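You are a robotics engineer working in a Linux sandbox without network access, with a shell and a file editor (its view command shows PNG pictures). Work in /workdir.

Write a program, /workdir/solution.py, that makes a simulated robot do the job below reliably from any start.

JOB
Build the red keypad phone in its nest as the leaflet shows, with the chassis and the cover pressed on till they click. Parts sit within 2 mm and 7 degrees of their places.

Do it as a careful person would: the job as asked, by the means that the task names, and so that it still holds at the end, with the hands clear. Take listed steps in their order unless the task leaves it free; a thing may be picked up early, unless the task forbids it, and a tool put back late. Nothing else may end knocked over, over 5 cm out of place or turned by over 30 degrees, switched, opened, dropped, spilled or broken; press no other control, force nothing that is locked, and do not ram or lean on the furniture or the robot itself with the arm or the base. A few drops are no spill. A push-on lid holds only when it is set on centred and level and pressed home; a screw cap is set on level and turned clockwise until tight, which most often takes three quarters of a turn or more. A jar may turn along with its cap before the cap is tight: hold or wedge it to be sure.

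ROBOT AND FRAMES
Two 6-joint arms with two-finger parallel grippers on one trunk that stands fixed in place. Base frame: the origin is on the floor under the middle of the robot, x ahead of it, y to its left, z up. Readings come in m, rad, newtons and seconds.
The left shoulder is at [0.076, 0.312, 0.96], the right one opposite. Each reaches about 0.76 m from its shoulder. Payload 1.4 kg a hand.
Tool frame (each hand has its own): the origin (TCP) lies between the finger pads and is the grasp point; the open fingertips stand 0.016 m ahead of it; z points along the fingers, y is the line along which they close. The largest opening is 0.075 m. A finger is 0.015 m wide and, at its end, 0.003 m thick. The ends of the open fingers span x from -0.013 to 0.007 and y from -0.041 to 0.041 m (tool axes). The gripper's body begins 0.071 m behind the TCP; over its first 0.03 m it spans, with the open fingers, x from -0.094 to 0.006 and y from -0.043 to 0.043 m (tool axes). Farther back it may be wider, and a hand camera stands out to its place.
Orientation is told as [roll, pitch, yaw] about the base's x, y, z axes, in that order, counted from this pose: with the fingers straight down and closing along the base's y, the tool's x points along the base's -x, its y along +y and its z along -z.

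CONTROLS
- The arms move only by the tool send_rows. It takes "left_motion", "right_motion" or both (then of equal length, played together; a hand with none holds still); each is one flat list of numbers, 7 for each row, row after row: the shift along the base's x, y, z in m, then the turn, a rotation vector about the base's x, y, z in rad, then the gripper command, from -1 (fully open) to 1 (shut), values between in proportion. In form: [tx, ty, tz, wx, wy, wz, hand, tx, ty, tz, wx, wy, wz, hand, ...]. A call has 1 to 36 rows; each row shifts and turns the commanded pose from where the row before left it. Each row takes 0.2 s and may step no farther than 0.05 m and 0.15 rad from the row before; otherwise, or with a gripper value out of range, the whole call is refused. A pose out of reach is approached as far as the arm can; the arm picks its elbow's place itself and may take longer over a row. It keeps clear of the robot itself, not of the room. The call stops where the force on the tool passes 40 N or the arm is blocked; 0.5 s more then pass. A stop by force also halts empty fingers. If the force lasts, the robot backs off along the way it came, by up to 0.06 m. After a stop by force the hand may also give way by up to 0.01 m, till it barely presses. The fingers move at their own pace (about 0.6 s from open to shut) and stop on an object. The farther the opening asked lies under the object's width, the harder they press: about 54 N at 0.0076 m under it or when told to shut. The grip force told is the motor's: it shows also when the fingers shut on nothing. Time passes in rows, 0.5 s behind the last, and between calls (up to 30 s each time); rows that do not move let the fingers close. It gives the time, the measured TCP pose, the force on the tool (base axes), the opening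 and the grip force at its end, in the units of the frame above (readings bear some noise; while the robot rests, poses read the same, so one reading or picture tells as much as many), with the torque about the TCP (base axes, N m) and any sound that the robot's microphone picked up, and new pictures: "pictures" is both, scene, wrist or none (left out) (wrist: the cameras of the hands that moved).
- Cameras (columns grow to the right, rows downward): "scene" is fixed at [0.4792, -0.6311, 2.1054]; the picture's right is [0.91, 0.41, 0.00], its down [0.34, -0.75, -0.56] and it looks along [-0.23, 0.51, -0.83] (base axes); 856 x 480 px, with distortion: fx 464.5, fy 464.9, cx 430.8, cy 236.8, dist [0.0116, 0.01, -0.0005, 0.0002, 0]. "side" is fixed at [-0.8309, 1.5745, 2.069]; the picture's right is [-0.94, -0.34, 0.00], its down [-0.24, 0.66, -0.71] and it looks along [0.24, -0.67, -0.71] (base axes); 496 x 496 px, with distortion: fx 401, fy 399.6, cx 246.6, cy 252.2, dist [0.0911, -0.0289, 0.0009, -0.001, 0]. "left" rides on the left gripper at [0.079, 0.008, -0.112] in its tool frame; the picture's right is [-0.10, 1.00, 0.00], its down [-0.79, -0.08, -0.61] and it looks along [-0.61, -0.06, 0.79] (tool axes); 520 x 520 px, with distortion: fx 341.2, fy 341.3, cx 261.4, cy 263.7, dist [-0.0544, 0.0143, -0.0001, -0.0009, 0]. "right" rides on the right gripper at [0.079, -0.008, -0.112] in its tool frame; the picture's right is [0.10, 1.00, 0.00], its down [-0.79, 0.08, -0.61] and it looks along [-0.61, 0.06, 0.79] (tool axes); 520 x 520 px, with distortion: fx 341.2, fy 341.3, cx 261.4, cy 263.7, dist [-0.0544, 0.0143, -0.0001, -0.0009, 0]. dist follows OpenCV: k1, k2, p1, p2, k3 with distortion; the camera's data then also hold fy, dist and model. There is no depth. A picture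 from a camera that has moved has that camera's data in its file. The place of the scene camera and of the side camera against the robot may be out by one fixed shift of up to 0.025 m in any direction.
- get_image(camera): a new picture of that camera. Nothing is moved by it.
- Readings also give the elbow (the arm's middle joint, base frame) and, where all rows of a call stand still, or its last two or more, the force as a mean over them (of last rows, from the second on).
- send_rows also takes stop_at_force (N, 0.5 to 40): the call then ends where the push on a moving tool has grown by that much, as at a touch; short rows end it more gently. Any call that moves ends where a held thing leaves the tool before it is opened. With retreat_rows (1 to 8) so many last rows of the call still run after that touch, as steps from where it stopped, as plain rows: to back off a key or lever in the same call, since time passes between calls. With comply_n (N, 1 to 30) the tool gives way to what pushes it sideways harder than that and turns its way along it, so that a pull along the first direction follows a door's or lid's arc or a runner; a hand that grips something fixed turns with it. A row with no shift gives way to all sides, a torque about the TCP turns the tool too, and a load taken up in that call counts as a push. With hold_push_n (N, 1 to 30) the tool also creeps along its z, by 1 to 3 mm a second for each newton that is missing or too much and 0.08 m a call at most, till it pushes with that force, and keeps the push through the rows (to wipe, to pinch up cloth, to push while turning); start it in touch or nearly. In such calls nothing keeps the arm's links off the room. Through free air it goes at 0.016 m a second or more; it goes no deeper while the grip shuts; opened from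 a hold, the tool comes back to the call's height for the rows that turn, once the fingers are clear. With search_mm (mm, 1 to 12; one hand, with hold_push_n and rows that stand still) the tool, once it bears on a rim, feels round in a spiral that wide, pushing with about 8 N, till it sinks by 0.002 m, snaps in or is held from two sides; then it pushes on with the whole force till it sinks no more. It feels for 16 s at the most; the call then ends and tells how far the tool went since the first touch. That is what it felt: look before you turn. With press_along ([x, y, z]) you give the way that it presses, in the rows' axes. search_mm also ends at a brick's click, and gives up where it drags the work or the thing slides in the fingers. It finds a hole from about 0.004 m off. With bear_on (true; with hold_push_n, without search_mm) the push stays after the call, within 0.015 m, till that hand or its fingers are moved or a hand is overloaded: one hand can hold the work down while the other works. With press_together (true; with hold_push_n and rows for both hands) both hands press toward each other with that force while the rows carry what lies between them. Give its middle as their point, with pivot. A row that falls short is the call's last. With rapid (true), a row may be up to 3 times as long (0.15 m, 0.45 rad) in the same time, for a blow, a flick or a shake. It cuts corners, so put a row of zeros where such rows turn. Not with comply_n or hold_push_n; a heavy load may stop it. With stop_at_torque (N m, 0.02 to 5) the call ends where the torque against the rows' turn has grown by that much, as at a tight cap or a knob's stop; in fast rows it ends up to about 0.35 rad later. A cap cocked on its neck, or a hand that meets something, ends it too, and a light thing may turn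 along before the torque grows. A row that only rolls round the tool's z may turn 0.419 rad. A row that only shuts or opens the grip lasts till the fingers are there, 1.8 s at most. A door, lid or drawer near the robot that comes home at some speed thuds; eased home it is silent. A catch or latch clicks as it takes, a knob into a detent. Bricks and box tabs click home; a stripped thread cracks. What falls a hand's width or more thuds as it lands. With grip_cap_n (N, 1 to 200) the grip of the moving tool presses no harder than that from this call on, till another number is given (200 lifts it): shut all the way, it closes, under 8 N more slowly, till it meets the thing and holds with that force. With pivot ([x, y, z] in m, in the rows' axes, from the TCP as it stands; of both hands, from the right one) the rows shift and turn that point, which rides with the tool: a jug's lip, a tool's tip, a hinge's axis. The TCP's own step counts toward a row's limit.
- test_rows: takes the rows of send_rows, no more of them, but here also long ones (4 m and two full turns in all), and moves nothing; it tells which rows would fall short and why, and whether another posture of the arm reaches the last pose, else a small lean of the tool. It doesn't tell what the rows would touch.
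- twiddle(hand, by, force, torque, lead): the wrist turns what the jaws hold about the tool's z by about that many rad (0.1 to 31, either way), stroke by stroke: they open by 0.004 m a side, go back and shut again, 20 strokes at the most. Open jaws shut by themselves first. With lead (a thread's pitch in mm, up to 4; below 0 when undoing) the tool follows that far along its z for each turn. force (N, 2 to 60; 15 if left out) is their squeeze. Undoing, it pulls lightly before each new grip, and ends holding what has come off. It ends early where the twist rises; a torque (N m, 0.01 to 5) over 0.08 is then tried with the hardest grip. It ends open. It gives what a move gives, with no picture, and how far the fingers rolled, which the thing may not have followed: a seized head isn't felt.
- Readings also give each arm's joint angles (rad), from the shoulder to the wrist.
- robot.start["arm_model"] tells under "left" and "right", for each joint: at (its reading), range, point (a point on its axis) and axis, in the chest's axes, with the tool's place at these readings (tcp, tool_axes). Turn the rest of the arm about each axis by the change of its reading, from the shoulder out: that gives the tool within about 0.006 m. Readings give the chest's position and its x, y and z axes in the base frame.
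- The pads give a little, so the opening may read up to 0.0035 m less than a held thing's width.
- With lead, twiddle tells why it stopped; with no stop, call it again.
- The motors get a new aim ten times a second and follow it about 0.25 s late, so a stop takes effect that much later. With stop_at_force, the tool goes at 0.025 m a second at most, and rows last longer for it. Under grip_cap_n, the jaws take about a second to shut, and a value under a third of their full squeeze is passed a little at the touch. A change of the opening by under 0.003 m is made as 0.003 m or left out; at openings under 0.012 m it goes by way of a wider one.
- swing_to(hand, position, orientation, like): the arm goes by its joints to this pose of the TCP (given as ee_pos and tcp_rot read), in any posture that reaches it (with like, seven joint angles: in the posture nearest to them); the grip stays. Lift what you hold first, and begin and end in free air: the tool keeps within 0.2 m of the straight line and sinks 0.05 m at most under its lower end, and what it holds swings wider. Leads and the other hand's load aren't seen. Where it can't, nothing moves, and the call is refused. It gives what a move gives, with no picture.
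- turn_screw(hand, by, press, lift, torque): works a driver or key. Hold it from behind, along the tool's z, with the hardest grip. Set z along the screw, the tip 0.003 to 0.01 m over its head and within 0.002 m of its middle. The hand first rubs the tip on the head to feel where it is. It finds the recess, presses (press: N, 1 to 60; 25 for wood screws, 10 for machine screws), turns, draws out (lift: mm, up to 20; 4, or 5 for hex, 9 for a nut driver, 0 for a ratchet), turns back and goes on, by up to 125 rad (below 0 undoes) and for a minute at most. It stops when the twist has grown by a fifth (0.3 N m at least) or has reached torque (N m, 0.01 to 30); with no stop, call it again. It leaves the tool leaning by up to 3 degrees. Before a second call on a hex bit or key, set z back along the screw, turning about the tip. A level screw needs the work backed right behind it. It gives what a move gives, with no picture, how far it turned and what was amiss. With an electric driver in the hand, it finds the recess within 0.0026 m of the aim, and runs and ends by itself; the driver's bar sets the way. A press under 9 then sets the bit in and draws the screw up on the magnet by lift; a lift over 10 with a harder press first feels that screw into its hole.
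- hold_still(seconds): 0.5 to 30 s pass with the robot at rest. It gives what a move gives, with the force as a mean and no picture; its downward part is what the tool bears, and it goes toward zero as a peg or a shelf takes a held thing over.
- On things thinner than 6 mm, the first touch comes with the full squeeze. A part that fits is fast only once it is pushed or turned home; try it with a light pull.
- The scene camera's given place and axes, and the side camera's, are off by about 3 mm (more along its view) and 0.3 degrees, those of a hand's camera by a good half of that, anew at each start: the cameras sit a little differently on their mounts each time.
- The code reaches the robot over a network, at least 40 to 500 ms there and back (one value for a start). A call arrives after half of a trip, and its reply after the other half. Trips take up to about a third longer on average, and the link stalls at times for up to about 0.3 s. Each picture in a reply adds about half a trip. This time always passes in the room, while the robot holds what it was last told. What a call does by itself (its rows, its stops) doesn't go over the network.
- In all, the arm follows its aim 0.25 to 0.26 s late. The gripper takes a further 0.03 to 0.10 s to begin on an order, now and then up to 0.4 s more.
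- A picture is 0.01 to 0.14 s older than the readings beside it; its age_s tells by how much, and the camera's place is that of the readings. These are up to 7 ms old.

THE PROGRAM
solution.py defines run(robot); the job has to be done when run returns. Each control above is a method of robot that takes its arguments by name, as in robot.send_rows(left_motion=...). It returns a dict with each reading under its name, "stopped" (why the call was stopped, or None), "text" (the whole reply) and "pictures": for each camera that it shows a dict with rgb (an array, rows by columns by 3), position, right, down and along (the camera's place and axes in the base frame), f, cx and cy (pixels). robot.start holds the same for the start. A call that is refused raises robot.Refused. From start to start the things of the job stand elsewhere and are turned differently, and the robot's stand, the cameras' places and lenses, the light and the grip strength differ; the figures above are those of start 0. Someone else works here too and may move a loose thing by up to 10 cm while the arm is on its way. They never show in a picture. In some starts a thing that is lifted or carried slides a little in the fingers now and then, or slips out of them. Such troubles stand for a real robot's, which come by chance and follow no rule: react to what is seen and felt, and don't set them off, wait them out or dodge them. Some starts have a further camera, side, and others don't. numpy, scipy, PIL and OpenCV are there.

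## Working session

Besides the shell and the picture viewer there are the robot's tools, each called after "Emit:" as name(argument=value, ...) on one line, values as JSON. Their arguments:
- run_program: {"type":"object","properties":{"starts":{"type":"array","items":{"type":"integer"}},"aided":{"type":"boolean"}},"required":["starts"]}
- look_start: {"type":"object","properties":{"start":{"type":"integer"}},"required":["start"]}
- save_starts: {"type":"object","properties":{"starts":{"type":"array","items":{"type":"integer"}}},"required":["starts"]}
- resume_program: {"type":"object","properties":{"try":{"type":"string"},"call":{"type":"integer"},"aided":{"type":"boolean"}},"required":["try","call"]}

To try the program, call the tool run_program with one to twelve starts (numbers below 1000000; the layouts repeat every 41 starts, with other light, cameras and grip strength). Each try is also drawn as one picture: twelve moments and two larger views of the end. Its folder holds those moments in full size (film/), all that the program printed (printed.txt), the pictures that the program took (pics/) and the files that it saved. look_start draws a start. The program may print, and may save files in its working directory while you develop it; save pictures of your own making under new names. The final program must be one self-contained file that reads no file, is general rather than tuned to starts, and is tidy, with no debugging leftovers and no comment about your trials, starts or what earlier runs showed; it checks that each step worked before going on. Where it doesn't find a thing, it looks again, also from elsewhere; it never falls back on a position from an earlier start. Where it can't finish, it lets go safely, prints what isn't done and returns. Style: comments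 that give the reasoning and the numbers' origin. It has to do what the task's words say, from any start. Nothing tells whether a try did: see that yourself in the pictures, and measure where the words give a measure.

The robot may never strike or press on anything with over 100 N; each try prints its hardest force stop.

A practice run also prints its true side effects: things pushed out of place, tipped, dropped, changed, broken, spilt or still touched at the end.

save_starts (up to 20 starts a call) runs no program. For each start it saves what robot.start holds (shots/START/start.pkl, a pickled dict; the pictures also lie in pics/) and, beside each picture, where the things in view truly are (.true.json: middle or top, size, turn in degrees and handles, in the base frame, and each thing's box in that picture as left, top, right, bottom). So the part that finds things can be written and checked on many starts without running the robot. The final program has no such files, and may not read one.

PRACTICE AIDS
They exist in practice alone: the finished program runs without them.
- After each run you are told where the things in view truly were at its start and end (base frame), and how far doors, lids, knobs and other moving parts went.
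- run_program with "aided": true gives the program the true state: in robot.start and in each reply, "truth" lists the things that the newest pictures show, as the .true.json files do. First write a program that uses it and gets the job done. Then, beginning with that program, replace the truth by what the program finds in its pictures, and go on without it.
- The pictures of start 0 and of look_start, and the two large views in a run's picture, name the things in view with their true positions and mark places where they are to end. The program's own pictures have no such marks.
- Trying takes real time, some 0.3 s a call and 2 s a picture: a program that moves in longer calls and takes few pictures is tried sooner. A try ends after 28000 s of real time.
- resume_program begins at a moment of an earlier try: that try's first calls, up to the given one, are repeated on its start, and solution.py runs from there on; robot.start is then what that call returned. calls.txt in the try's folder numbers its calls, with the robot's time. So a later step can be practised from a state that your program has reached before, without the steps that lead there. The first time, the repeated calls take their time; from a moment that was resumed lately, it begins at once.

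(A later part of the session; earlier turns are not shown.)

```bash
cd /workdir && cat src/40_arm.py
```

```text
# -------------------------------------------------------------------- arms

DOWN = np.diag([-1.0, 1.0, -1.0])       # the tool's axes at roll = pitch = yaw = 0
JOINTS = [0, 1, 3, 4, 5, 6]             # the third of the seven readings is no joint
FULL_OPENING = 0.075
FINGER_END = 16.3                       # mm ahead of the TCP, where the fingertips touch
TRAVEL_Z = BENCH_Z + 0.065              # the TCP's height between places: the tips pass 20 mm over the phone
# How far a joint's command runs ahead before the joint follows (friction, and play in the base joint).
SLACK = np.array([6.0, 9.0, 5.5, 5.0, 4.5, 4.0]) * 1e-3
STEADY_BEND = 0.7                       # with its elbow straighter than this (rad) the hand wanders by some mm
MOST_LAG = 0.008                        # a command this far beyond an obstacle presses with about 4 N


class Trouble(Exception):
    """A step didn't work."""


class Lost(Trouble):
    """A thing is not where it was, or has left the fingers."""

    def __init__(self, thing):
        super().__init__(f'the {thing.name} is not where it was')
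        self.thing = thing


def tool_axes(yaw, lean=0.0):
    """Fingers down, closing along y at yaw 0, and leaning away from the camera about the closing axis."""
    return turn([0, 0, yaw]) @ turn([0, -lean, 0]) @ DOWN


def fingertip(axes):
    """From the TCP to where the shut fingers first touch a level top: their flat end, or its edge."""
    ends = np.array([[6, 0, FINGER_END], [-6.3, 0, FINGER_END]]) * MM @ axes.T
    return ends[ends[:, 2] < ends[:, 2].min() + 0.7 * MM].mean(0)


def raised(frame, height):
    return flat_pose(0, 0, height) @ frame


def line(start, end, pace, least=1):
    """Frames from start (left out) to end, at most pace metres and 0.12 rad apart."""
    shift, swing = end[:3, 3] - start[:3, 3], turn_of(end[:3, :3] @ start[:3, :3].T)
    count = max(least, int(np.ceil(max(np.linalg.norm(shift) / pace, np.linalg.norm(swing) / 0.12))))
    return [pose(turn(swing * share) @ start[:3, :3], start[:3, 3] + shift * share)
            for share in np.arange(1, count + 1) / count]


class Arm:
    """One arm: its kinematics, its readings, and where its hand truly is."""

    def __init__(self, robot, side):
        self.robot, self.side = robot, side
        start, model = robot.start, robot.start['arm_model'][side]
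        chest = pose(np.array(start['chest axes']).T, start['chest position'])
        self.zero, self.limits = np.array(model['at'])[JOINTS], np.array(model['range'])[JOINTS]
        self.pivots = apply(chest, np.array(model['point'])[JOINTS])
        axes = np.array(model['axis'])[JOINTS] @ chest[:3, :3].T
        self.axes = axes / np.linalg.norm(axes, axis=1, keepdims=True)
        self.tool = chest @ pose(nearest_turn(np.array(model['tool_axes']).T), model['tcp'])
        self.hand = Thing(side + ' hand', None, np.eye(4))
        self.error = np.zeros(6)
        self.note(start)
        picture = start['pictures'][side]
        lens = pose(nearest_turn(np.c_[picture['right'], picture['down'], picture['along']]), picture['position'])
        self.camera = Thing(side + ' camera', None, inverse(self.read) @ lens, SURE, self.hand)
        self.cast = np.zeros(3)
        self.aim, self.grip, self.strain, self.adrift = self.read, -1.0, np.zeros(6), False
        self.load, self.load_width, self.sounds = None, 0.0, set()

    def forward(self, joints):
        """The tool's frame at these joint angles, and its motion per joint (shift over turn)."""
        frame, axes, pivots = np.eye(4), [], []
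        for axis, pivot, rotation in zip(self.axes, self.pivots, turn(self.axes * (joints - self.zero)[:, None])):
            axes.append(frame[:3, :3] @ axis)
            pivots.append(apply(frame, pivot))
            frame = frame @ pose(rotation, pivot - rotation @ pivot)
        frame = frame @ self.tool
        return frame, np.c_[np.cross(axes, frame[:3, 3] - pivots), axes].T

    def heading(self, frame):
        """The way that the arm points, seen from above, when its hand is at this frame."""
        return np.arctan2(*(frame[:2, 3] - self.pivots[0, :2])[::-1])

    def solve(self, frame):
        """The joint angles for a tool frame, elbow up, or None if it is out of reach."""
        joints = np.array([0, 0.7, 1.4, 0.8, np.pi / 2, 0])
        joints[0] = self.heading(frame) * self.axes[0, 2]
        rest = self.forward(joints)
        joints[5] = wrapped(yaw_of(frame) - yaw_of(rest[0])) * np.sign(rest[1][5, 5])
        for _ in range(25):
            now, motion = self.forward(joints)
            miss = np.r_[frame[:3, 3] - now[:3, 3], turn_of(frame[:3, :3] @ now[:3, :3].T)]
            if np.abs(miss).max() < 1e-5:
                return joints
            step = motion.T @ np.linalg.solve(motion @ motion.T + 1e-6 * np.eye(6), miss)
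            joints = np.clip(joints + step * min(1, 0.5 / np.abs(step).max()), *self.limits.T)
        return None

    def room(self, frame, bend=STEADY_BEND):
        """How far (rad) the joints stay from their limits and the elbow from this bend, at a true pose."""
        joints = self.solve(self.read_of(frame))
        if joints is None:
            return -1.0
        return min((joints - self.limits[:, 0]).min(), (self.limits[:, 1] - joints).min(), (joints[2] - bend) / 2)

    # The hand's error against its reading is nearly constant in the upright plane of the arm.

    def plane(self, frame):
        return turn([0, 0, self.heading(frame)])

    def true_of(self, read, sign=1):
        plane, error = self.plane(read), sign * self.error
        return pose(turn(plane @ error[3:]) @ read[:3, :3], read[:3, 3] + plane @ error[:3])

    def read_of(self, true):
        return self.true_of(true, -1)

    def learn_error(self, read):
        plane, true = self.plane(read), self.hand.place
        self.error = np.r_[(true[:3, 3] - read[:3, 3]) @ plane, turn_of(true[:3, :3] @ read[:3, :3].T) @ plane]

    def note(self, reply):
        self.reply, self.opening = reply, reply[self.side + '_opening']
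        self.joints = np.array(reply[self.side + '_joint angles'])[JOINTS]
        self.read = pose(Rotation.from_euler('xyz', reply[self.side + '_tcp_rot']).as_matrix() @ DOWN,
                         reply[self.side + '_ee_pos'])
        self.hand.place = self.true_of(self.read)

    def rows(self, aims):
        """The rows that lead through these frames, and the frame that they end at."""
        rows, end = [], self.aim
        for aim in aims:
            # The robot takes rows to 0.1 mm, so the running sum is kept of the rounded ones.
            row = np.round(np.r_[aim[:3, 3] - end[:3, 3], turn_of(aim[:3, :3] @ end[:3, :3].T)], 4)
            end = pose(turn(row[3:]) @ end[:3, :3], end[:3, 3] + row[:3])
            rows += row.tolist() + [self.grip]
        return {self.side + '_motion': rows}, end

    def send(self, aims, opening=None, **options):
        """Command these frames, one a row, and return the last reply."""
        if opening is not None:
            self.grip = float(np.clip(1 - 2 * opening / FULL_OPENING, -1, 1))
        for first in range(0, len(aims), 36):
            rows, end = self.rows(aims[first:first + 36])
            reply = self.robot.send_rows(**{**rows, 'pictures': 'wrist' if first + 36 >= len(aims) else 'none', **options})
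            self.note(reply)
            self.sounds |= {sound for sound in ('snap', 'click', 'pop') if sound in reply['text'].partition('heard:')[2]}
            halted = bool(reply['stopped']) or 'out of reach' in reply['text']
            self.aim, self.strain, self.adrift = (self.read, np.zeros(6), True) if halted else (end, self.strain, self.adrift)
            # The pads give by up to 3.5 mm; fingers that come closer, or as close as told, are empty.
            empty = max(self.load_width - 4 * MM, (1 - self.grip) / 2 * FULL_OPENING + 0.5 * MM)
            if self.load and ('left the tool' in reply['text'] or self.opening < empty):
                part, self.load = self.load, None
                part.put(part.frame, SURE)
                raise Lost(part)
            if halted:
                # The arm was still moving then, so the picture and the readings don't agree.
                self.reply = {**reply, 'pictures': {}}
                break
        return reply

    def clears_body(self, *targets):
        """Whether the robot lets the arm go to these true poses, and 8 mm nearer to its trunk."""
        aims, joints = [], self.joints
        for target in targets:
            inward = target[:3, 3] * [-1, -1, 0]
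            end = self.solve(self.read_of(flat_pose(*0.008 * inward / np.linalg.norm(inward)) @ target))
            if end is None:
                return False
            aims += [self.forward(joints + (end - joints) * share)[0] for share in (1 / 3, 2 / 3, 1)]
            joints = end
        return 'body' not in self.robot.test_rows(**self.rows(aims)[0])['text']

    def view(self):
        if self.side not in self.reply['pictures']:
            self.fingers(None, 1)
        picture = self.reply['pictures'].get(self.side) or self.robot.get_image(camera=self.side)['pictures'][self.side]
        view = View(picture, self.camera, self.opening)
        view.cast, view.read = self.cast, self.read
        return view

    def route(self, target):
        """Frames up to the travel height, across by the joints, and down to the true pose target."""
        end = self.read_of(target)
        if np.linalg.norm(step_between(self.aim, end) * [1, 1, 0, 0.03, 0.03, 0.03]) < 0.02:
            return line(self.aim, end, 0.02)
        level = TRAVEL_Z - self.error[2]
        up, over = (raised(frame, max(0, level - frame[2, 3])) for frame in (self.aim, end))
        first, last = self.solve(up), self.solve(over)
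        if first is None:
            up, first = self.aim, self.joints
        if last is None:
            raise Trouble('it is out of reach')
        count = int(max(np.linalg.norm(over[:3, 3] - up[:3, 3]) / 0.036,
                        (np.abs(last - first) @ [1, 0, 0.3, 0.5, 0.5, 1]) / 0.125)) + 2
        frames = line(self.aim, up, 0.015) if up[2, 3] > self.aim[2, 3] else []
        for share in np.arange(1, count + 1) / count:
            frame = self.forward(first + (last - first) * share)[0]
            frame = raised(frame, max(0, level - frame[2, 3]))
            frames += line(frames[-1] if frames else self.aim, frame, 0.045)
        return frames + (line(over, end, 0.015, 2) if over[2, 3] > end[2, 3] else [])

    def travel(self, target, opening=None, **options):
        """Go to the true pose target through free air."""
        aims = self.route(target)
        before, after = (self.solve(frame) for frame in ([self.aim] + aims)[-2:])
        self.strain = np.zeros(6) if before is None or after is None else np.clip((after - before) / SLACK / 2, -1, 1)
        adrift, self.adrift = self.adrift, False
        self.send(aims + aims[-1:], opening, **options)
        if adrift and not self.adrift:
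            # After a halt the robot's aim is known to a centimetre only. In free air it leads the hand by the slack.
            self.aim = flat_pose(*self.forward(self.joints)[1][:3] @ (self.strain * SLACK)) @ self.read

    def adjust(self, target, opening=None, **options):
        """A small move of the hand to the true pose target.

        A joint that is to move against the way it is strained gets its slack added, so that
        all joints set off together and the hand goes straight.
        """
        lag = np.clip(self.aim[:3, 3] - self.read[:3, 3], -MOST_LAG, MOST_LAG)
        frames = pose(self.aim[:3, :3], self.read[:3, 3] + lag), self.read_of(target), self.read
        commanded, wanted, now = joints = [self.solve(frame) for frame in frames]
        if any(angles is None for angles in joints):
            return self.send(line(self.aim, self.read_of(target), 0.01, 2), opening, **options)
        way = wanted - now
        want = np.tanh(way / 0.002)
        taken_up = 0.7 * (want - self.strain) * np.abs(want)
        self.strain = self.strain + taken_up / 0.7
        start = commanded + taken_up * SLACK
        count = 1 + int(np.linalg.norm(target[:3, 3] - self.hand.place[:3, 3]) / 0.004 + np.abs(way).max() / 0.08)
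        aims = [self.forward(start + way * share)[0] for share in np.arange(1, count + 1) / count]
        # A picture is a little older than the readings, so the hand rests for a row before one.
        return self.send(aims + aims[-1:] * ('pictures' not in options), opening, **options)

    def fingertips(self, frame):
        """The corners of the fingers' ends, with the hand at this frame."""
        return apply(frame, [[x * 6 * MM, y * self.opening / 2, FINGER_END * MM] for x in (-1, 1) for y in (-1, 1)])

    def miss(self, target):
        """How far (mm) the hand is from a true pose: along and across its jaws, and in height."""
        off = self.hand.place[:3, 3] - target[:3, 3]
        across = target[:3, 1]
        return np.array([off @ np.cross(across, [0, 0, -1]), off @ across, off[2]]) / MM

    def creep(self, target, opening=None):
        """One small step toward the true pose target.

        Each new aim leaves the soft arm some 0.5 mm off at random. Correcting that in full would
        only add to it, so a step makes up for less than half of the miss, and for 1.5 mm at most.
        """
        shift, swing = 0.4 * (target - self.hand.place)[:3, 3], 0.4 * turn_of(target[:3, :3] @ self.hand.place[:3, :3].T)
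        shift[:2] /= max(1, np.linalg.norm(shift[:2]) / (1.5 * MM))
        lag = np.clip((self.aim - self.read)[:3, 3] + shift, -MOST_LAG, MOST_LAG)
        self.send([pose(turn(swing) @ self.aim[:3, :3], self.read[:3, 3] + lag)], opening, pictures='none')

    def reach(self, target, within, tries=12):
        """Move until the readings put the hand within so many mm of the target."""
        for number in range(tries):
            if np.linalg.norm(step_between(self.hand.place, target) / UNITS) > (5 if number else 2.5):
                self.adjust(target, pictures='none')
            else:
                self.creep(target)
            if (np.abs(self.miss(target)) < within).all():
                break

    def settle(self, target, opening, within, least):
        """The same in at least so many steps, with the fingers working by 3 mm at about this opening.

        Moving fingers shake the joints loose, and the hand then sinks or rises by up to 3 mm to
        where it is in balance. So that is done now, and not when they close on a part.
        """
        for number in range(1, 30):
            self.creep(target, opening + 3.2 * MM * (self.opening < opening + 1.6 * MM))
            if number >= least and (np.abs(self.miss(target)) < within).all():
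                break

    def lower(self, target, deep):
        """Feel the way down to the true pose target; under deep (mm) over it, a stop is taken for the bottom.

        What lands on a wall bears on it with some 2 N only, and the next steps slide it off.
        """
        lowest, stalled = np.inf, 0
        for _ in range(40):
            self.creep(raised(target, (self.miss(target)[2] - 3.5) * MM))
            height, bearing = self.miss(target)[2], (self.read - self.aim)[2, 3] > MOST_LAG - 2.5 * MM
            lowest, stalled = (height, 0) if height < lowest - 0.3 else (lowest, stalled + bearing)
            note('   low', self.miss(target), (self.aim - self.read)[:3, 3] / MM) if CONFIG.get('lows') else None
            if height < 0.5 or stalled >= (2 if height < deep else 10):
                break

    def stir(self, target):
        """Bear down and circle about the true pose target, till what is held has sunk to it over a snug fit.

        Friction holds the hand still against the first 7 to 12 mm of command, so the circles
        widen till it truly goes round by 2 mm. They narrow again at the end, which frees the joints.
        """
        def circle(radii, angles):
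            middle = raised(self.read_of(target), self.miss(target)[2] * MM - MOST_LAG)
            self.send([flat_pose(radius * np.cos(angle), radius * np.sin(angle), 0) @ middle
                       for radius, angle in np.broadcast(radii, angles)], pictures='none')

        wide, angles = 5 * MM, np.arange(-5, 1) * np.pi / 6
        while self.miss(target)[2] > 0.4 and angles[-1] < 9 * np.pi:
            last, angles = self.read, angles + np.pi
            circle(wide, angles)
            went = np.linalg.norm((self.read - last)[:2, 3]) / 2
            note('  stir', wide / MM, went / MM, self.miss(target), np.array(self.reply[self.side + '_force']))
            wide = min(wide + np.clip(2 * MM - went, -MM, 1.5 * MM), 12 * MM)
        if angles[-1] > 0:
            circle(np.linspace(wide - 2 * MM, 0, 18), angles[-1] + np.arange(1, 19) * np.pi / 6)
            self.strain = np.zeros(6)

    def rise(self, height, **options):
        return self.adjust(raised(self.hand.place, height), **options)

    def relax(self):
        """Take the strain off the joints, so that none breaks loose later."""
        self.strain = np.zeros(6)
        self.send([self.read], pictures='none')

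    def fingers(self, opening, rows, **options):
        return self.send([self.aim] * rows, opening, **options)
```

```bash
cd /workdir && cat src/60_plan.py src/90_run.py dev/hooks.py dev/run1.py
```

```text
# ---------------------------------------------------------------- planning

Step = namedtuple('Step', 'part host seat wall tip across squeeze')
# The leaflet's steps in order. seat: the part's place in its host (mm). wall: how high the walls
# or pins that guide it stand over the seat. tip: the fingertips' height over its underside, chosen
# to clear these walls. across: the axes along which the fingers have room beside it. squeeze: in N.
STEPS = [
    Step('face shell', 'nest', (0, 0, 7.6), 3.8, 1.0, 'y', 20),
    Step('microphone', 'face shell', (53.7, 0, 1.7), 2.3, 2.3, 'xy', 15),
    Step('earpiece', 'face shell', (-52.9, 0, 1.7), 2.3, 2.3, 'xy', 15),
    Step('keypad', 'face shell', (23.8, 0, 1.7), 2.3, 2.3, 'y', 15),
    Step('display', 'face shell', (-23.5, 0, 1.7), 2.3, 2.3, 'y', 15),
    Step('main board', 'face shell', (0, 0, 6.3), 3, -1.6, 'y', 15),
    Step('chassis', 'face shell', (0, 0, 5), 2.8, 2.0, 'y', 25),
    Step('vibration motor', 'chassis', (-17.8, 0, 7.05), 3, 2.6, 'y', 15),
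    Step('torch lamp', 'chassis', (-50.8, 15.6, 7.05), 3, 2.8, 'xy', 15),
    Step('camera', 'chassis', (-50.8, -8, 7.05), 3, 2.8, 'x', 15),
    Step('aerial', 'chassis', (53.4, 0, 7.05), 3, 2.8, 'xy', 15),
    Step('loudspeaker', 'chassis', (-33, 0, 7.05), 3, 2.8, 'y', 15),
    Step('test card', 'chassis', (-2, 0, 10.55), 1.5, -2.5, 'xy', 14),
    Step('small battery', 'chassis', (28, 0, 7.05), 3, 2.8, 'y', 20),
    Step('battery cover', 'chassis', (0, 0, 9), 3, 2.0, 'y', 25),
]
CLICKING = ('chassis', 'battery cover')
# The steps whose parts lie in sight until this part covers them.
COVERED = {'main board': STEPS[1:5], 'chassis': STEPS[5:6], 'battery cover': STEPS[7:14]}
LEANS = (0, 5, -5, 10, -10, 15, 20, -20, 25, 30, 35, 40, 45)
FETCH_TIP = 1.8                         # mm, as tip above, for a grip that only brings a part to the bench
DETOUR_COST = 1.5                       # as much as a lean of 18 degrees
SWING = 45 * DEG                        # how far one push turns a part that no grip reaches
Grip = namedtuple('Grip', 'arm hold width yaw lean')
# The free bench, in x and y from the nest, which is fixed on it: up to its edges, the leaflet and the next kit.
FREE_BENCH = np.array([[-0.234, -0.4], [0.185, 0.4]])


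def hold_on(shape, yaw, lean, tip):
    """The hand's frame in a part's frame, with the fingers' patch of contact at the part's middle."""
    x, z = (values.ravel() for values in np.meshgrid(np.arange(-20, 6.1, 0.2), np.arange(FINGER_END, 0, -0.2)))
    # The inner face of a finger: a straight front edge, a flat end and a slanting back edge.
    face = np.c_[x, 0 * x, z][x > -6.3 - 0.73 * (FINGER_END - z)] * MM
    axes = tool_axes(yaw, lean)
    face = face @ axes.T
    lift = tip - face[:, 2].min()
    touching = (face[:, 2] + lift >= 0) & (face[:, 2] + lift <= shape.high[0, 2])
    return pose(axes, [*-face[touching, :2].mean(0), lift])


def grips_on(shape, arms, across, tip):
    """All the ways to hold a part; at yaw 0 the fingers close along its y."""
    return [Grip(arm, hold_on(shape, yaw * DEG, lean * DEG, tip * MM), shape.size[int(yaw % 180 == 0)], yaw, lean)
            for lean in LEANS for yaw in (0, 90, 180, 270) for arm in arms
            if 'xy'[yaw % 180 == 0] in across and shape.size[int(yaw % 180 == 0)] < FULL_OPENING - 0.01]


def awkwardness(grip, *places, bend=STEADY_BEND):
    """How poor a grip is for a part at these places: a lean narrows both the hold and the view."""
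    room = 1
    for place in places:
        end = place @ grip.hold
        room = min(room, grip.arm.room(end, bend))
        if room < 0.07 or grip.arm.room(raised(end, TRAVEL_Z + 0.005 - end[2, 3]), bend - 0.3) < 0.07:
            return np.inf
    return (grip.lean / 15) ** 2 + 0.1 / room


def ranked(grips, *places, bend=STEADY_BEND):
    """The grips that reach all the places, as (cost, grip), best first."""
    costs = [(awkwardness(grip, *places, bend=bend), grip) for grip in grips]
    return sorted((entry for entry in costs if entry[0] < np.inf), key=lambda entry: entry[0])


def fitting_grips(world, step, seat):
    return [grip for _, grip in ranked(grips_on(SHAPES[step.part], world.arms.values(), step.across, step.tip), seat)]


def allowed(world, grip, *places):
    world.make_way(grip.arm)
    return grip.arm.clears_body(*[place @ grip.hold for place in places])


def crowding(world, part, grip, place):
    """How high (mm) over the underside of a part at this place the ground is where the open fingers must go."""
    along, across = np.meshgrid(np.linspace(-7, 7, 6) * MM, grip.width / 2 + np.linspace(1, 8, 5) * MM)
    spots = np.c_[np.tile(along.ravel(), 2), np.r_[across.ravel(), -across.ravel()], np.zeros(2 * along.size)]
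    spots = apply(place @ flat_pose(0, 0, 0, grip.yaw * DEG), spots)
    return (heights(world.besides(part), spots) - spots[:, 2]).max() / MM


def hemmed_in(world, part, grip, place):
    """Whether a large part lies so close to something that less than 3 mm of its side is free."""
    return is_large(part) and crowding(world, part, grip, place) > max(part.shape.high[0, 2] / MM - 3, 1)


def fetching_grips(world, part, place):
    """The grips (cost, grip) that only have to lift the part from this place, best first."""
    # The fingers have more room beside a large part, so the arm may be less steady.
    grips = ranked(grips_on(part.shape, world.arms.values(), 'xy', FETCH_TIP), place, bend=0.4 if is_large(part) else STEADY_BEND)
    return sorted(((0.15 * cost + max(0, crowding(world, part, grip, place)), grip) for cost, grip in grips
                   if not hemmed_in(world, part, grip, place)), key=lambda entry: entry[0])[:10]


def astray(world, points):
    """How far each point lies outside the free bench."""
    low, high = world['nest'].frame[:2, 3] + FREE_BENCH
    return np.maximum(low - points[..., :2], points[..., :2] - high).max(-1)


def stages(world, part):
    """For twelve turns of the part, the place nearest to the nest's front with room for it and the fingers."""
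    length, width = sorted(part.shape.size[:2])[::-1]
    spine = np.linspace(-0.5, 0.5, 5)[:, None] * (length - width) * np.eye(3)[part.shape.size[:2].argmax()]
    spots = np.stack(np.meshgrid(np.arange(0.25, 0.55, 0.01), np.arange(-0.4, 0.4, 0.01), BENCH_Z), -1).reshape(-1, 3)
    spots = spots[np.linalg.norm(spots - world['nest'].frame[:3, 3] + [0.07, 0, 0], axis=1).argsort()]
    for yaw in np.arange(12) * 30 * DEG:
        points = spots[:, None] + apply(flat_pose(0, 0, 0, yaw), spine)
        clear = astray(world, points).max(1) < -width / 2 - 0.01
        for thing in world.besides(part):
            beyond = np.abs(apply(inverse(thing.frame), points)[..., :2]) - thing.shape.size[:2] / 2
            clear &= np.linalg.norm(np.maximum(beyond, 0), axis=2).min(1) > width / 2 + 0.02
        if clear.any():
            yield flat_pose(*spots[clear.argmax()], yaw)


def detours(world, part, fitting, seat):
    """The ways (cost, grip, stage, later grip) of bringing a part to its seat by way of the bench."""
    fetching = fetching_grips(world, part, part.frame)
    for stage in stages(world, part):
        way = np.linalg.norm((stage - seat)[:2, 3])
        for later_cost, later in ranked(fitting[:4], stage, seat)[:2]:
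            for cost, grip in fetching:
                yield DETOUR_COST + cost + 0.15 * awkwardness(grip, stage) + later_cost + 2 * way, grip, stage, later


def plan(world, step, seat, failed):
    """The grip for the part where it lies, and where to put it down for a better one (None: straight to its seat).

    failed lists the grips (side, yaw, lean) that have been tried in vain at this place. If no grip reaches, both are None.
    """
    def price(option):
        return option[0] + 2 * failed.count(name_of(option[1]))

    def options():
        part, fitting = world[step.part], fitting_grips(world, step, seat)
        direct = [(cost, grip, None, None) for cost, grip in ranked(fitting, part.frame, seat)
                  if not hemmed_in(world, part, grip, part.frame)]
        # What is thin can't be taken up from the bench again, and it tips less when held by its ends.
        if step.tip < 0:
            yield from sorted(direct, key=lambda option: price(option) + 3 * bool(option[1].yaw % 180))
            return
        # A small part that has fallen goes by the bench in any case: there it lies flat and at a known height.
        if not is_large(part) and part.doubt[2] > 0.5 * MM:
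            direct = []
        yield from sorted((option for option in direct if price(option) < DETOUR_COST), key=price)
        yield from sorted(direct + list(detours(world, part, fitting, seat)), key=price)[:40]

    lying = world[step.part].frame
    for cost, grip, stage, later in options():
        if cost < np.inf and (allowed(world, grip, lying, seat) if stage is None
                              else allowed(world, grip, lying, stage) and allowed(world, later, stage, seat)):
            return grip, stage
    return None, None


def outlooks(arm, spot):
    """The cost and the poses of the hand with its fingertips at a spot, turned 60 degrees to either side if it reaches."""
    for swing, lean in product((60, 45, 30), (10, 20, 30, 40)):
        turns = [tool_axes(arm.heading(spot) + side * swing * DEG, lean * DEG) for side in (-1, 1)]
        frames = [pose(axes, spot[:3, 3] - fingertip(axes)) for axes in turns]
        if all(arm.room(raised(frame, max(0, TRAVEL_Z - frame[2, 3])), 0.3) > 0.05 for frame in frames):
            return lean - swing, frames
    return np.inf, frames


def swung(part, pivot, angle):
    """The part's frame after a turn about the point that lies so far along its x."""
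    middle = apply(part.frame, [pivot, 0, 0])
    return flat_pose(*middle, angle) @ flat_pose(*-middle) @ part.frame


def swings(world, part):
    """The ways (cost, contact, pivot, angle) of pushing one end of a part round the other, toward where a grip reaches it."""
    length, width = part.shape.size[:2]
    # The grid is widened by the room that the fingers need afterwards.
    grid = top_grid(part, 9) * [1, 1.4, 0]
    for end, side, offset in product((-1, 1), (-1, 1), (0.2, 0.38)):
        # Pushed at e from its middle, a slab turns about a point 0.08 L^2 / e to the other side.
        pivot, angle = -end * length * 0.08 / offset, -end * side * SWING
        points = np.array([apply(swung(part, pivot, angle * share), grid) for share in (0.5, 1)]).reshape(-1, 3)
        blocked = np.maximum(heights(world.besides(part), points) - points[:, 2] - MM, 0.5 * astray(world, points)).clip(0, 6 * MM)
        # What stands near the pivot only turns the part; what stands before the finger is pushed along.
        cost = 10 * np.mean(blocked / MM * np.tile((grid[:, 0] - pivot) / length * 2, 2) ** 2)
        # A part may lag behind the push, so it should be in reach before the end; else a second swing is needed.
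        places = [(share, swung(part, pivot, share * angle)) for share in (0.75, 1.3)]
        then = next((share + 0.3 * price for share, place in places
                     for price, grip in fetching_grips(world, part, place) if allowed(world, grip, place)), None)
        if then is not None:
            yield cost + then, np.array([end * offset * length, side * width / 2, part.shape.high[0, 2] - 3 * MM]), pivot, angle


def plan_swing(world, part):
    """The arm, the hand's way and the part's place afterwards, for the best swing that a hand can make."""
    # At best the fingertips come down 12 mm clear of the part; if they can't, on its rim or on its top.
    options = sorted(product(swings(world, part), (12, 6, 0, -6)), key=lambda option: option[0][0] - 0.08 * option[1])
    for (_, contact, pivot, angle), behind in options:
        tips = [apply(part.frame, contact + [0, np.sign(contact[1]) * gap * MM, 0]) for gap in (behind + 7, behind, behind - 5)]
        tips = np.array(tips + [apply(swung(part, pivot, angle * share), contact) for share in np.linspace(0.1, 1, 11)])
        if (heights(world.besides(part), tips) > tips[:, 2]).any():
            continue
        for lean, arm in product((0, 10, -10, 20, -20, 30, -30, 40, 45), world.arms.values()):
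            axes = tool_axes(0, lean * DEG)
            way = [pose(axes, tip - fingertip(axes)) for tip in tips[1:]]
            if (min(arm.room(frame, 0.45) for frame in way[::4]) > 0.03 and arm.room(raised(way[-1], 0.05), 0.3) > 0.02
                    and arm.clears_body(way[0], way[-1])):
                return arm, way, swung(part, pivot, angle)
    raise Trouble(f'no hand reaches the {part.name}')


def name_of(grip):
    return grip.arm.side, grip.yaw, grip.lean


def run(robot):
    job, to_do = Job(robot), list(STEPS)
    try:
        job.world.survey()
        while to_do:
            job.assemble(to_do[0])
            del to_do[0]
        print('The phone is built; the chassis and the cover have clicked home.')
    except (Trouble, robot.Refused) as reason:
        print(f'Not finished, as {reason}. Not fitted: {", ".join(step.part for step in to_do)}.')
    if job.doubtful:
        print(f'Not seen to lie flat: {", ".join(sorted(job.doubtful))}.')
    with suppress(robot.Refused):
        job.withdraw()

# ---- dev hooks
import pickle, os, time, json, traceback
np.set_printoptions(precision=1, suppress=True, linewidth=220, floatmode='fixed')
DEV = dict(calls=0, looks=0, clock=0.0)
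def note(*a):
    if a[0] in ('spot',) and not CONFIG.get('spots'): return
    with open('log.txt', 'a') as fh:
        print(f"[{DEV['calls']}|{DEV['looks']}|{DEV['clock']:.0f}]", *[f'{x:.2f}' if isinstance(x, (float, np.floating)) else (f'({x[0]:.2g} {x[1]})' if isinstance(x, tuple) and len(x) == 2 else x) for x in a], file=fh)
def truth(part):
    t = DEV.get('truth', {}).get(part.name)
    return '' if not t else f"T[{t['centre'][0]*1000:.0f} {t['centre'][1]*1000:.0f} {t['foot_top_z'][0]*1000-740:.0f} y{t['yaw']:.0f} t{t.get('tilt', 0)}]"
class Spy:
    def __init__(s, robot): s.r = robot; s.start = robot.start; s.Refused = robot.Refused
    def __getattr__(s, name):
        f = getattr(s.r, name)
        def call(**kw):
            s.n = vars(s).get('n', 0) + 1
            if s.n > CONFIG.get('most', 1200): raise RuntimeError('call budget')
            o = f(**kw); DEV['calls'] += 1; DEV['clock'] = o.get('clock') or DEV['clock']
            if o.get('truth') and o.get('pictures'): DEV['truth'] = {t['name']: t for t in o['truth']}
            extra = [l for l in o['text'].split('\n') if not l.startswith(('left_', 'right_', 'clock', 'chest', 'pictures', 'truth', 'taken')) and l.strip() != 'taken' and 'joints allow' not in l and 'stops so far' not in l and 'every row is in' not in l and 'would fall short' not in l and 'head pan' not in l]
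            if extra: note('   reply:', ' / '.join(extra)[:300])
            with open('replies.pkl', 'ab') as fh: pickle.dump((DEV['calls'], name, kw, {k: v for k, v in o.items() if k != 'pictures'}), fh)
            return o
        return call
def state_of(world):
    name = lambda t: t.name if t else None
    things = list(world.things.values()) + [t for a in world.arms.values() for t in (a.hand, a.camera)]
    return dict(things={t.name: {**{k: v for k, v in vars(t).items() if k not in ('shape', 'host')}, 'host': name(t.host)} for t in things},
                known=[t.name for t in world.known], world={k: v for k, v in vars(world).items() if k not in ('arms', 'things', 'known')},
                arms={s: {k: (name(v) if k == 'load' else v) for k, v in vars(a).items() if k not in ('robot', 'hand', 'camera')} for s, a in world.arms.items()})
def load_state(world, st):
    things = {t.name: t for t in list(world.things.values()) + [t for a in world.arms.values() for t in (a.hand, a.camera)]}
    for n, d in st['things'].items(): vars(things[n]).update({**d, 'host': things.get(d['host'])})
    world.known = [things[n] for n in st['known']]; vars(world).update(st['world'])
    for s, d in st['arms'].items(): vars(world.arms[s]).update({**d, 'load': things.get(d.get('load'))})
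def record(world, arm, root, view, edges):
    DEV['looks'] += 1
    os.makedirs('looks', exist_ok=True)
    st = state_of(world)
    for a in st['arms'].values(): a['reply'] = {k: v for k, v in a['reply'].items() if k != 'pictures'}
    e = None if edges is None else dict(u=view.pixels(edges.in_camera()), r=edges.misses(), w=edges.weight, t=edges.trust, owner=[edges.things[i].name for i in edges.owner])
    pic = dict(rgb=cv2.imencode('.png', view.rgb)[1], f=view.focal[0], fy=view.focal[1], cx=view.centre[0], cy=view.centre[1], dist=view.dist)
    pickle.dump(dict(state=st, side=arm.side, root=root.name, pic=pic, opening=view.opening, read=view.read, edges=e, truth=DEV.get('truth'), calls=DEV['calls']), open(f"looks/{DEV['looks']:03d}.pkl", 'wb'))
    if edges is None or edges.agreement()[0] < 0.5: note('   weak look', root.name, edges and edges.agreement())
def checkpoint(world, index):
    pickle.dump(dict(state=state_of(world), dev=DEV, index=index), open(f'check{index}.pkl', 'wb'))
    note('=== step', index, STEPS[index].part if index < len(STEPS) else 'end')
def begin(robot):
    spy = Spy(robot)
    if CONFIG.get('resume'):
        folder, index = CONFIG['resume']
        spy.start = pickle.load(open(f'/workdir/runs/{folder}/start.pkl', 'rb'))
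        if CONFIG.get('look'):
            ck = pickle.load(open(f"/workdir/runs/{folder}/looks/{CONFIG['look']:03d}.pkl", 'rb')); DEV.update(calls=ck['calls'], looks=CONFIG['look'], truth=ck['truth'] or {})
        else:
            ck = pickle.load(open(f'/workdir/runs/{folder}/check{index}.pkl', 'rb')); DEV.update(ck['dev'])
        job = Job(spy); load_state(job.world, ck['state'])
    else:
        job, index = Job(spy), None
    pickle.dump(spy.start, open('start.pkl', 'wb'))
    return job, index
def run(robot):
    job, index = begin(robot)
    try:
        if index is None:
            job.world.survey(); index = 0
        for i in range(index, CONFIG.get('until', len(STEPS))):
            checkpoint(job.world, i)
            job.assemble(STEPS[i])
        checkpoint(job.world, i + 1)
        job.withdraw()
        print('done', DEV['calls'], DEV['looks'])
    except Exception: print(''.join(traceback.format_exc().splitlines(True)[-5:]))
```

```bash
cd /workdir && sed -n 1,250p src/70_job.py
```

```text
# ----------------------------------------------------------------- the job

SEATED = (0.3, 0.3, 0, 0, 0, 0.4)       # a part has some play in its seat, and so has the phone in the nest
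JUST_LEFT = (1, 1, 1.5, 2, 2, 2)        # in its seat or aslant on a wall
HELD = (0.25, 0.2, 1, 2, 3, 2)          # along and across the jaws: a part slides down in them, or pivots between them
SIDES = ((1, 0), (-1, 0), (0, 1), (0, -1))
PECKS = 6
CLICK_TRAVEL = 0.7                      # mm that the chassis and the cover sink as they click
CLICK_PUSH = 34                         # N: push fits take up to 30 N, and the robot stops itself at 40


def in_jaws(grip, sizes):
    """The sizes of three shifts and three turns, changed between the jaws' axes and those of the held part."""
    return np.array(sizes)[[1, 0, 2, 4, 3, 5]] if grip.yaw % 180 else np.array(sizes)


class Job:
    """Picking, placing and pressing, each checked by the hand's camera."""

    def __init__(self, robot):
        self.world, self.doubtful = World(robot), set()
        self.arm, self.grip = self.world.arms['right'], None

    def seat_of(self, step):
        return self.world[step.host].frame @ flat_pose(*np.array(step.seat) * MM)

    def miss_of(self, step):
        """The part's place against its seat: shifts in mm and turns in degrees."""
        return step_between(self.seat_of(step), self.world[step.part].frame) / UNITS

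    def pick(self, step, grip, exact):
        """Take the part; if exact, only at the grip's height."""
        world, arm, part = self.world, grip.arm, self.world[step.part]
        root = part.chain()[-1]

        def look():
            edges = world.look(arm, root, part)
            share, alike = edges.agreement(part)[0], resemblance(edges.view, world.known, part)
            note('pick ', arm.miss(part.frame @ grip.hold), edges.agreement(part), alike)
            # Fingers close beside a small part hide most of its edges, but not its colour.
            if alike < (0.25 if share > 0.3 else 0.6):
                raise Lost(part)

        world.make_way(arm)
        world.attend(arm, root)
        opening = min(grip.width + 0.012, FULL_OPENING)
        arm.travel(raised(part.frame @ grip.hold, 0.025), opening)
        look()
        if not arm.clears_body(part.frame @ grip.hold):
            raise Trouble(f'the {part.name} lies too near the robot')
        arm.adjust(raised(part.frame @ grip.hold, part.shape.high[0, 2] + 0.002))
        look()
        thin, narrow = step.tip < 0, min(grip.width + 7 * MM, FULL_OPENING - 3.3 * MM)
        for attempt in range(6):
            if exact:
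                arm.reach(part.frame @ grip.hold, (2, 1.2, 2))
                for least in (5, 2, 2):
                    arm.settle(part.frame @ grip.hold, narrow, (1.2, 1.0, 0.7), least)
                    look()
                    if (np.abs(arm.miss(part.frame @ grip.hold)) < (2.2, 2, 1.3)).all():
                        break
                if (np.abs(arm.miss(part.frame @ grip.hold)) > 4).any():
                    break
            else:
                # Where the ground is near, the fingertips simply go down till they meet it.
                for _ in range(3):
                    arm.reach(raised(part.frame @ grip.hold, -(2.5 + attempt) * MM), (1.2, 1.4, 0.5), 6)
                    arm.relax()
                    look()
                    if np.abs(arm.miss(part.frame @ grip.hold)[:2]).max() < 2.2:
                        break
            # Fingers that shut all the way can flip a thin part, so they stop 3 mm short of its width.
            height, lying, unsure = arm.hand.place[2, 3], part.place, part.doubt / UNITS
            arm.fingers(grip.width - 3 * MM if thin else 0, 6, grip_cap_n=step.squeeze)
            # The jaws centre the part and lift it a little, the more if the hand has risen as they shut.
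            # A thin part often jumps up with one edge as they touch.
            rise, held = max(0, arm.hand.place[2, 3] - height) / MM, inverse(arm.hand.place) @ part.frame
            held[1, 3] = 0
            doubt = in_jaws(grip, (0.5, 1.5, 0.7 + rise / 2, 8, 1, 1) if thin else (0.4, 1, 0.7 + rise / 2, 1, 1, 2))
            # Where its height was not known, neither was its place along the line of sight.
            if unsure[2] > 0.5 and not thin:
                doubt = np.maximum(doubt, unsure)
            part.lay(raised(arm.hand.place @ held, (0.3 + rise / 2) * MM), doubt, part.host)
            edges = world.look(arm, root, part)
            held = inverse(arm.hand.place) @ part.frame
            off = step_between(inverse(grip.hold), held) / UNITS
            slant = abs(in_jaws(grip, step_between(lying, part.place))[3]) * grip.width / MM if thin else 0
            note('held ', off, 'slant', slant, edges.agreement(part), 'opening', (arm.opening - grip.width) / MM, arm.reply[arm.side + '_grip_force'], truth(part))
            # Too high, the fingers hold too little of it; too low, they stand on the walls of its seat.
            level = min(-1.0, step.tip + 0.6) < off[2] - slant / 2 < (1.6 - min(0, step.tip + 1.6)) + 0.1 * attempt
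            if -(2 if thin else 3.8) * MM < arm.opening - grip.width < 0.8 * MM and slant < 2.2 + 0.5 * attempt and (level or not exact):
                held[1, 3] = 0
                part.put(held, in_jaws(grip, HELD), arm.hand)
                arm.load, arm.load_width = part, arm.opening
                return
            arm.fingers(narrow if exact else opening, 3)
            part.put(lying, np.maximum(unsure, (1, 1, 0.1, 0.1, 0.1, 3)), part.host)
            look()
        raise Trouble(f'the fingers get no hold on the {part.name}')

    def swing(self, part):
        """Push a part round with the shut fingertips, if it lies too near or too far for the fingers to close across it."""
        world, root = self.world, part.chain()[-1]
        for arm in world.arms.values():
            world.make_way(arm)
        self.arm, way, after = plan_swing(world, part)
        arm, planned = self.arm, inverse(part.frame)
        note('swing', arm.side, way[0][:3, 3] / MM, way[-1][:3, 3] / MM, turn_of(way[0][:3, :3] @ DOWN) / DEG, after[:2, 3] / MM, yaw_of(after) / DEG, truth(part))
        world.attend(arm, root)
        arm.travel(raised(way[-1], 0.03), 0)
        # So near the trunk the robot's base may hide the part, whose place is known from the last search.
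        with suppress(Lost):
            world.look(arm, root, part)
        shift = part.frame @ planned
        arm.reach(raised(shift @ way[0], 0.012), (2, 2, 2), 4)
        for frame in way[:2]:
            arm.reach(shift @ frame, (2.5, 2.5, 1.5), 3)
        for frame in way[2:]:
            # Bearing down would pin the part to the ground, so the hand gives way upward.
            arm.adjust(raised(shift @ frame, max(0, (arm.read - arm.aim)[2, 3] - 3 * MM)), pictures='none')
            note('  at ', arm.miss(shift @ frame), (arm.aim - arm.read)[:3, 3] / MM)
        arm.adjust(raised(shift @ way[-3], 0.03), pictures='none')
        part.lay(shift @ after, FALLEN, part.host)
        world.refind(arm, part)
        note('swung', part.frame[:3, 3] / MM, yaw_of(part.frame) / DEG, truth(part))

    def let_go(self, arm, place, doubt, host):
        """Open the fingers a little and rise clear of the part."""
        part, arm.load = arm.load, None
        part.lay(place, doubt, host)
        arm.fingers(arm.load_width + 0.0055, 3, pictures='none')
        arm.rise(0.018, pictures='none')

    def set_down(self, arm, stage):
        """Leave the held part on the bench by the nest, for another grip."""
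        world, part, nest = self.world, arm.load, self.world['nest']
        world.attend(arm, nest)
        arm.travel(raised(stage, 0.018) @ inverse(part.place))
        # The hand may hide the nest here; it can do without, as the bench is found by touch.
        with suppress(Lost):
            world.look(arm, nest, part)
        for depth in np.arange(3, 16, 3) * MM:
            arm.adjust(raised(stage, -depth) @ inverse(part.place), pictures='none')
            note('stage', step_between(stage, part.frame) / UNITS, truth(part))
            if part.frame[2, 3] > BENCH_Z - depth + 2.5 * MM:
                break
        arm.relax()
        self.let_go(arm, flat_pose(*part.frame[:2, 3], BENCH_Z, yaw_of(part.frame)), (2, 2, 0.3, 0.3, 0.3, 5), nest)
        arm.fingers(min(arm.opening + 0.02, FULL_OPENING), 2)
        if is_large(part):
            world.set_apart(part, part.frame)
        else:
            edges = world.look(arm, nest, part)
            note('staged', step_between(part.expected, part.place) / UNITS, edges.agreement(part), truth(part))
            part.put(part.place, (1.5, 1.5, 0.1, 0.1, 0.1, 3), nest)

    def insert(self, step, arm):
        """Lower the held part into its seat and let go; True if it was seen to sink in.

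        The soft arm comes down up to 1 mm off its aim, and a pocket has 0.6 mm of play.
        So a part that stays on the wall is lifted, looked at and lowered anew.
        """
        world, part, nest = self.world, arm.load, self.world['nest']

        def goal(height):
            return raised(self.seat_of(step), height * MM) @ inverse(part.place)

        def look(word):
            edges = world.look(arm, nest, part)
            note(word, self.miss_of(step), 'slid', step_between(part.expected, part.place) / UNITS, edges.agreement(part), truth(part))
            return self.miss_of(step)

        world.attend(arm, nest)
        arm.travel(goal(18))
        look('over ')
        arm.reach(goal(11), (1.5, 1.5, 3), 3)
        # Beside a small part the fingertips come to stand on the pocket's wall; pictures tell heights to 0.9 mm.
        standing = 0 if is_large(part) else step.wall - arm.fingertips(inverse(part.place))[:, 2].min() / MM
        deep = np.clip(standing + 0.9, 1.2, step.wall - 0.6)
        for peck in range(PECKS):
            for _ in range(3):
                arm.reach(goal(step.wall + 2.5 - min(step.tip, 0)), (0.7, 0.7, 1.2), 20)
                if np.abs(look('hover')[:2]).max() < 1.4:
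                    break
            arm.lower(goal(0), deep)
            # The chassis clears the corners of the board by 0.3 mm only.
            if step.part == 'chassis':
                arm.stir(goal(0))
            miss = look('down ')
            aside = np.abs(miss[:2]).max() + abs(miss[5]) * DEG * part.shape.size.max() / 4 / MM
            # Nothing stops the cover from sinking a little off its place, where it wouldn't click.
            sank = miss[2] < deep and aside < (1.1 + 0.15 * peck if step.part == 'battery cover' else 1.8)
            # If it twice rests high yet true to its seat, it is the fingers that keep it up.
            if sank or (peck and aside < 0.3 + 0.15 * peck and miss[2] < step.wall + 2):
                break
        arm.relax()
        self.let_go(arm, raised(part.frame, -miss[2] * MM), JUST_LEFT, world[step.host])
        return sank

    def drop_in(self, step, arm):
        """Hold the card just over its holder and let it fall the last 4 mm: the fingers don't fit in."""
        world, part, nest = self.world, arm.load, self.world['nest']

        def goal(clearance):
            hand = self.seat_of(step) @ inverse(part.place)
            return raised(hand, self.seat_of(step)[2, 3] + (step.wall + clearance) * MM - arm.fingertips(hand)[:, 2].min())

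        world.attend(arm, nest)
        arm.travel(goal(14))
        world.look(arm, nest, part)
        arm.reach(goal(3), (1, 1, 1), 2)
        # The holder leaves 0.5 mm of play, and the hand comes to rest that near in one step of ten.
        for within in np.linspace(0.3, 0.8, 14):
            world.look(arm, nest, part)
            miss = self.miss_of(step)
            note('hover', miss, arm.miss(goal(1.6)), 'slid', step_between(part.expected, part.place) / UNITS, truth(part))
            if np.abs(miss[:2]).max() < within + 0.05 and abs(miss[5]) < 3 * within and arm.miss(goal(1.6))[2] < 2:
                break
            arm.reach(goal(1.6), (within, within, 1.5), 80)
        self.let_go(arm, raised(part.frame, -miss[2] * MM), JUST_LEFT, world[step.host])

    def side_views(self, step, part):
        """Two views of a seat, a third of a turn apart: one alone can't tell a raised part from a shifted one."""
        world, views = self.world, []
        # The fingertips pass 10 mm over the part, even if it lies on a wall.
        spot = raised(self.seat_of(step), max(0.02, SHAPES[step.part].size[2] + (step.wall + 10) * MM))
        # A change of hands takes time, so it has to save more than 10 degrees of lean.
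        arm = self.arm = min(world.arms.values(), key=lambda arm: outlooks(arm, spot)[0] + 15 * (arm is not self.arm))
        world.make_way(arm)
        world.attend(arm, world['nest'])
        frames = outlooks(arm, spot)[1]
        for frame in sorted(frames, key=lambda frame: abs(wrapped(yaw_of(frame) - yaw_of(arm.read)))):
            arm.travel(frame, FULL_OPENING)
            views.append(world.look(arm, world['nest'], part).view.pin(world[step.host]))
        return views

    def is_seated(self, step, views, sank):
        """Tell whether the part lies flat in its seat, or aslant on one of the walls."""
        world, part, seat = self.world, self.world[step.part], flat_pose(*np.array(step.seat) * MM)
        size, wall = part.shape.size[:2], step.wall * MM
        ways = [seat] + [nudged(seat, np.r_[1.3 * MM * np.array(side), wall / 2, np.arcsin(wall / size[::-1] * [side[1], -side[0]]), 0])
                         for side in SIDES]
        # The errors of models and fits grow with a part's size; a small part's rim is true to 0.3 mm.
        trials, slack = [], np.interp(size.max(), [0.02, 0.12], [0.3, 0.8])
        for number, way in enumerate(ways):
            part.put(way, (1, 1, 0.1 + 0.4 * slack, *(slack * MM / size[::-1] / DEG), 3), world[step.host])
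            slide_to_fit(views, world.known, part)
            found = fit_views(views, world.known, [part], (3.01, 2.5, 2), [part], 0.6)
```

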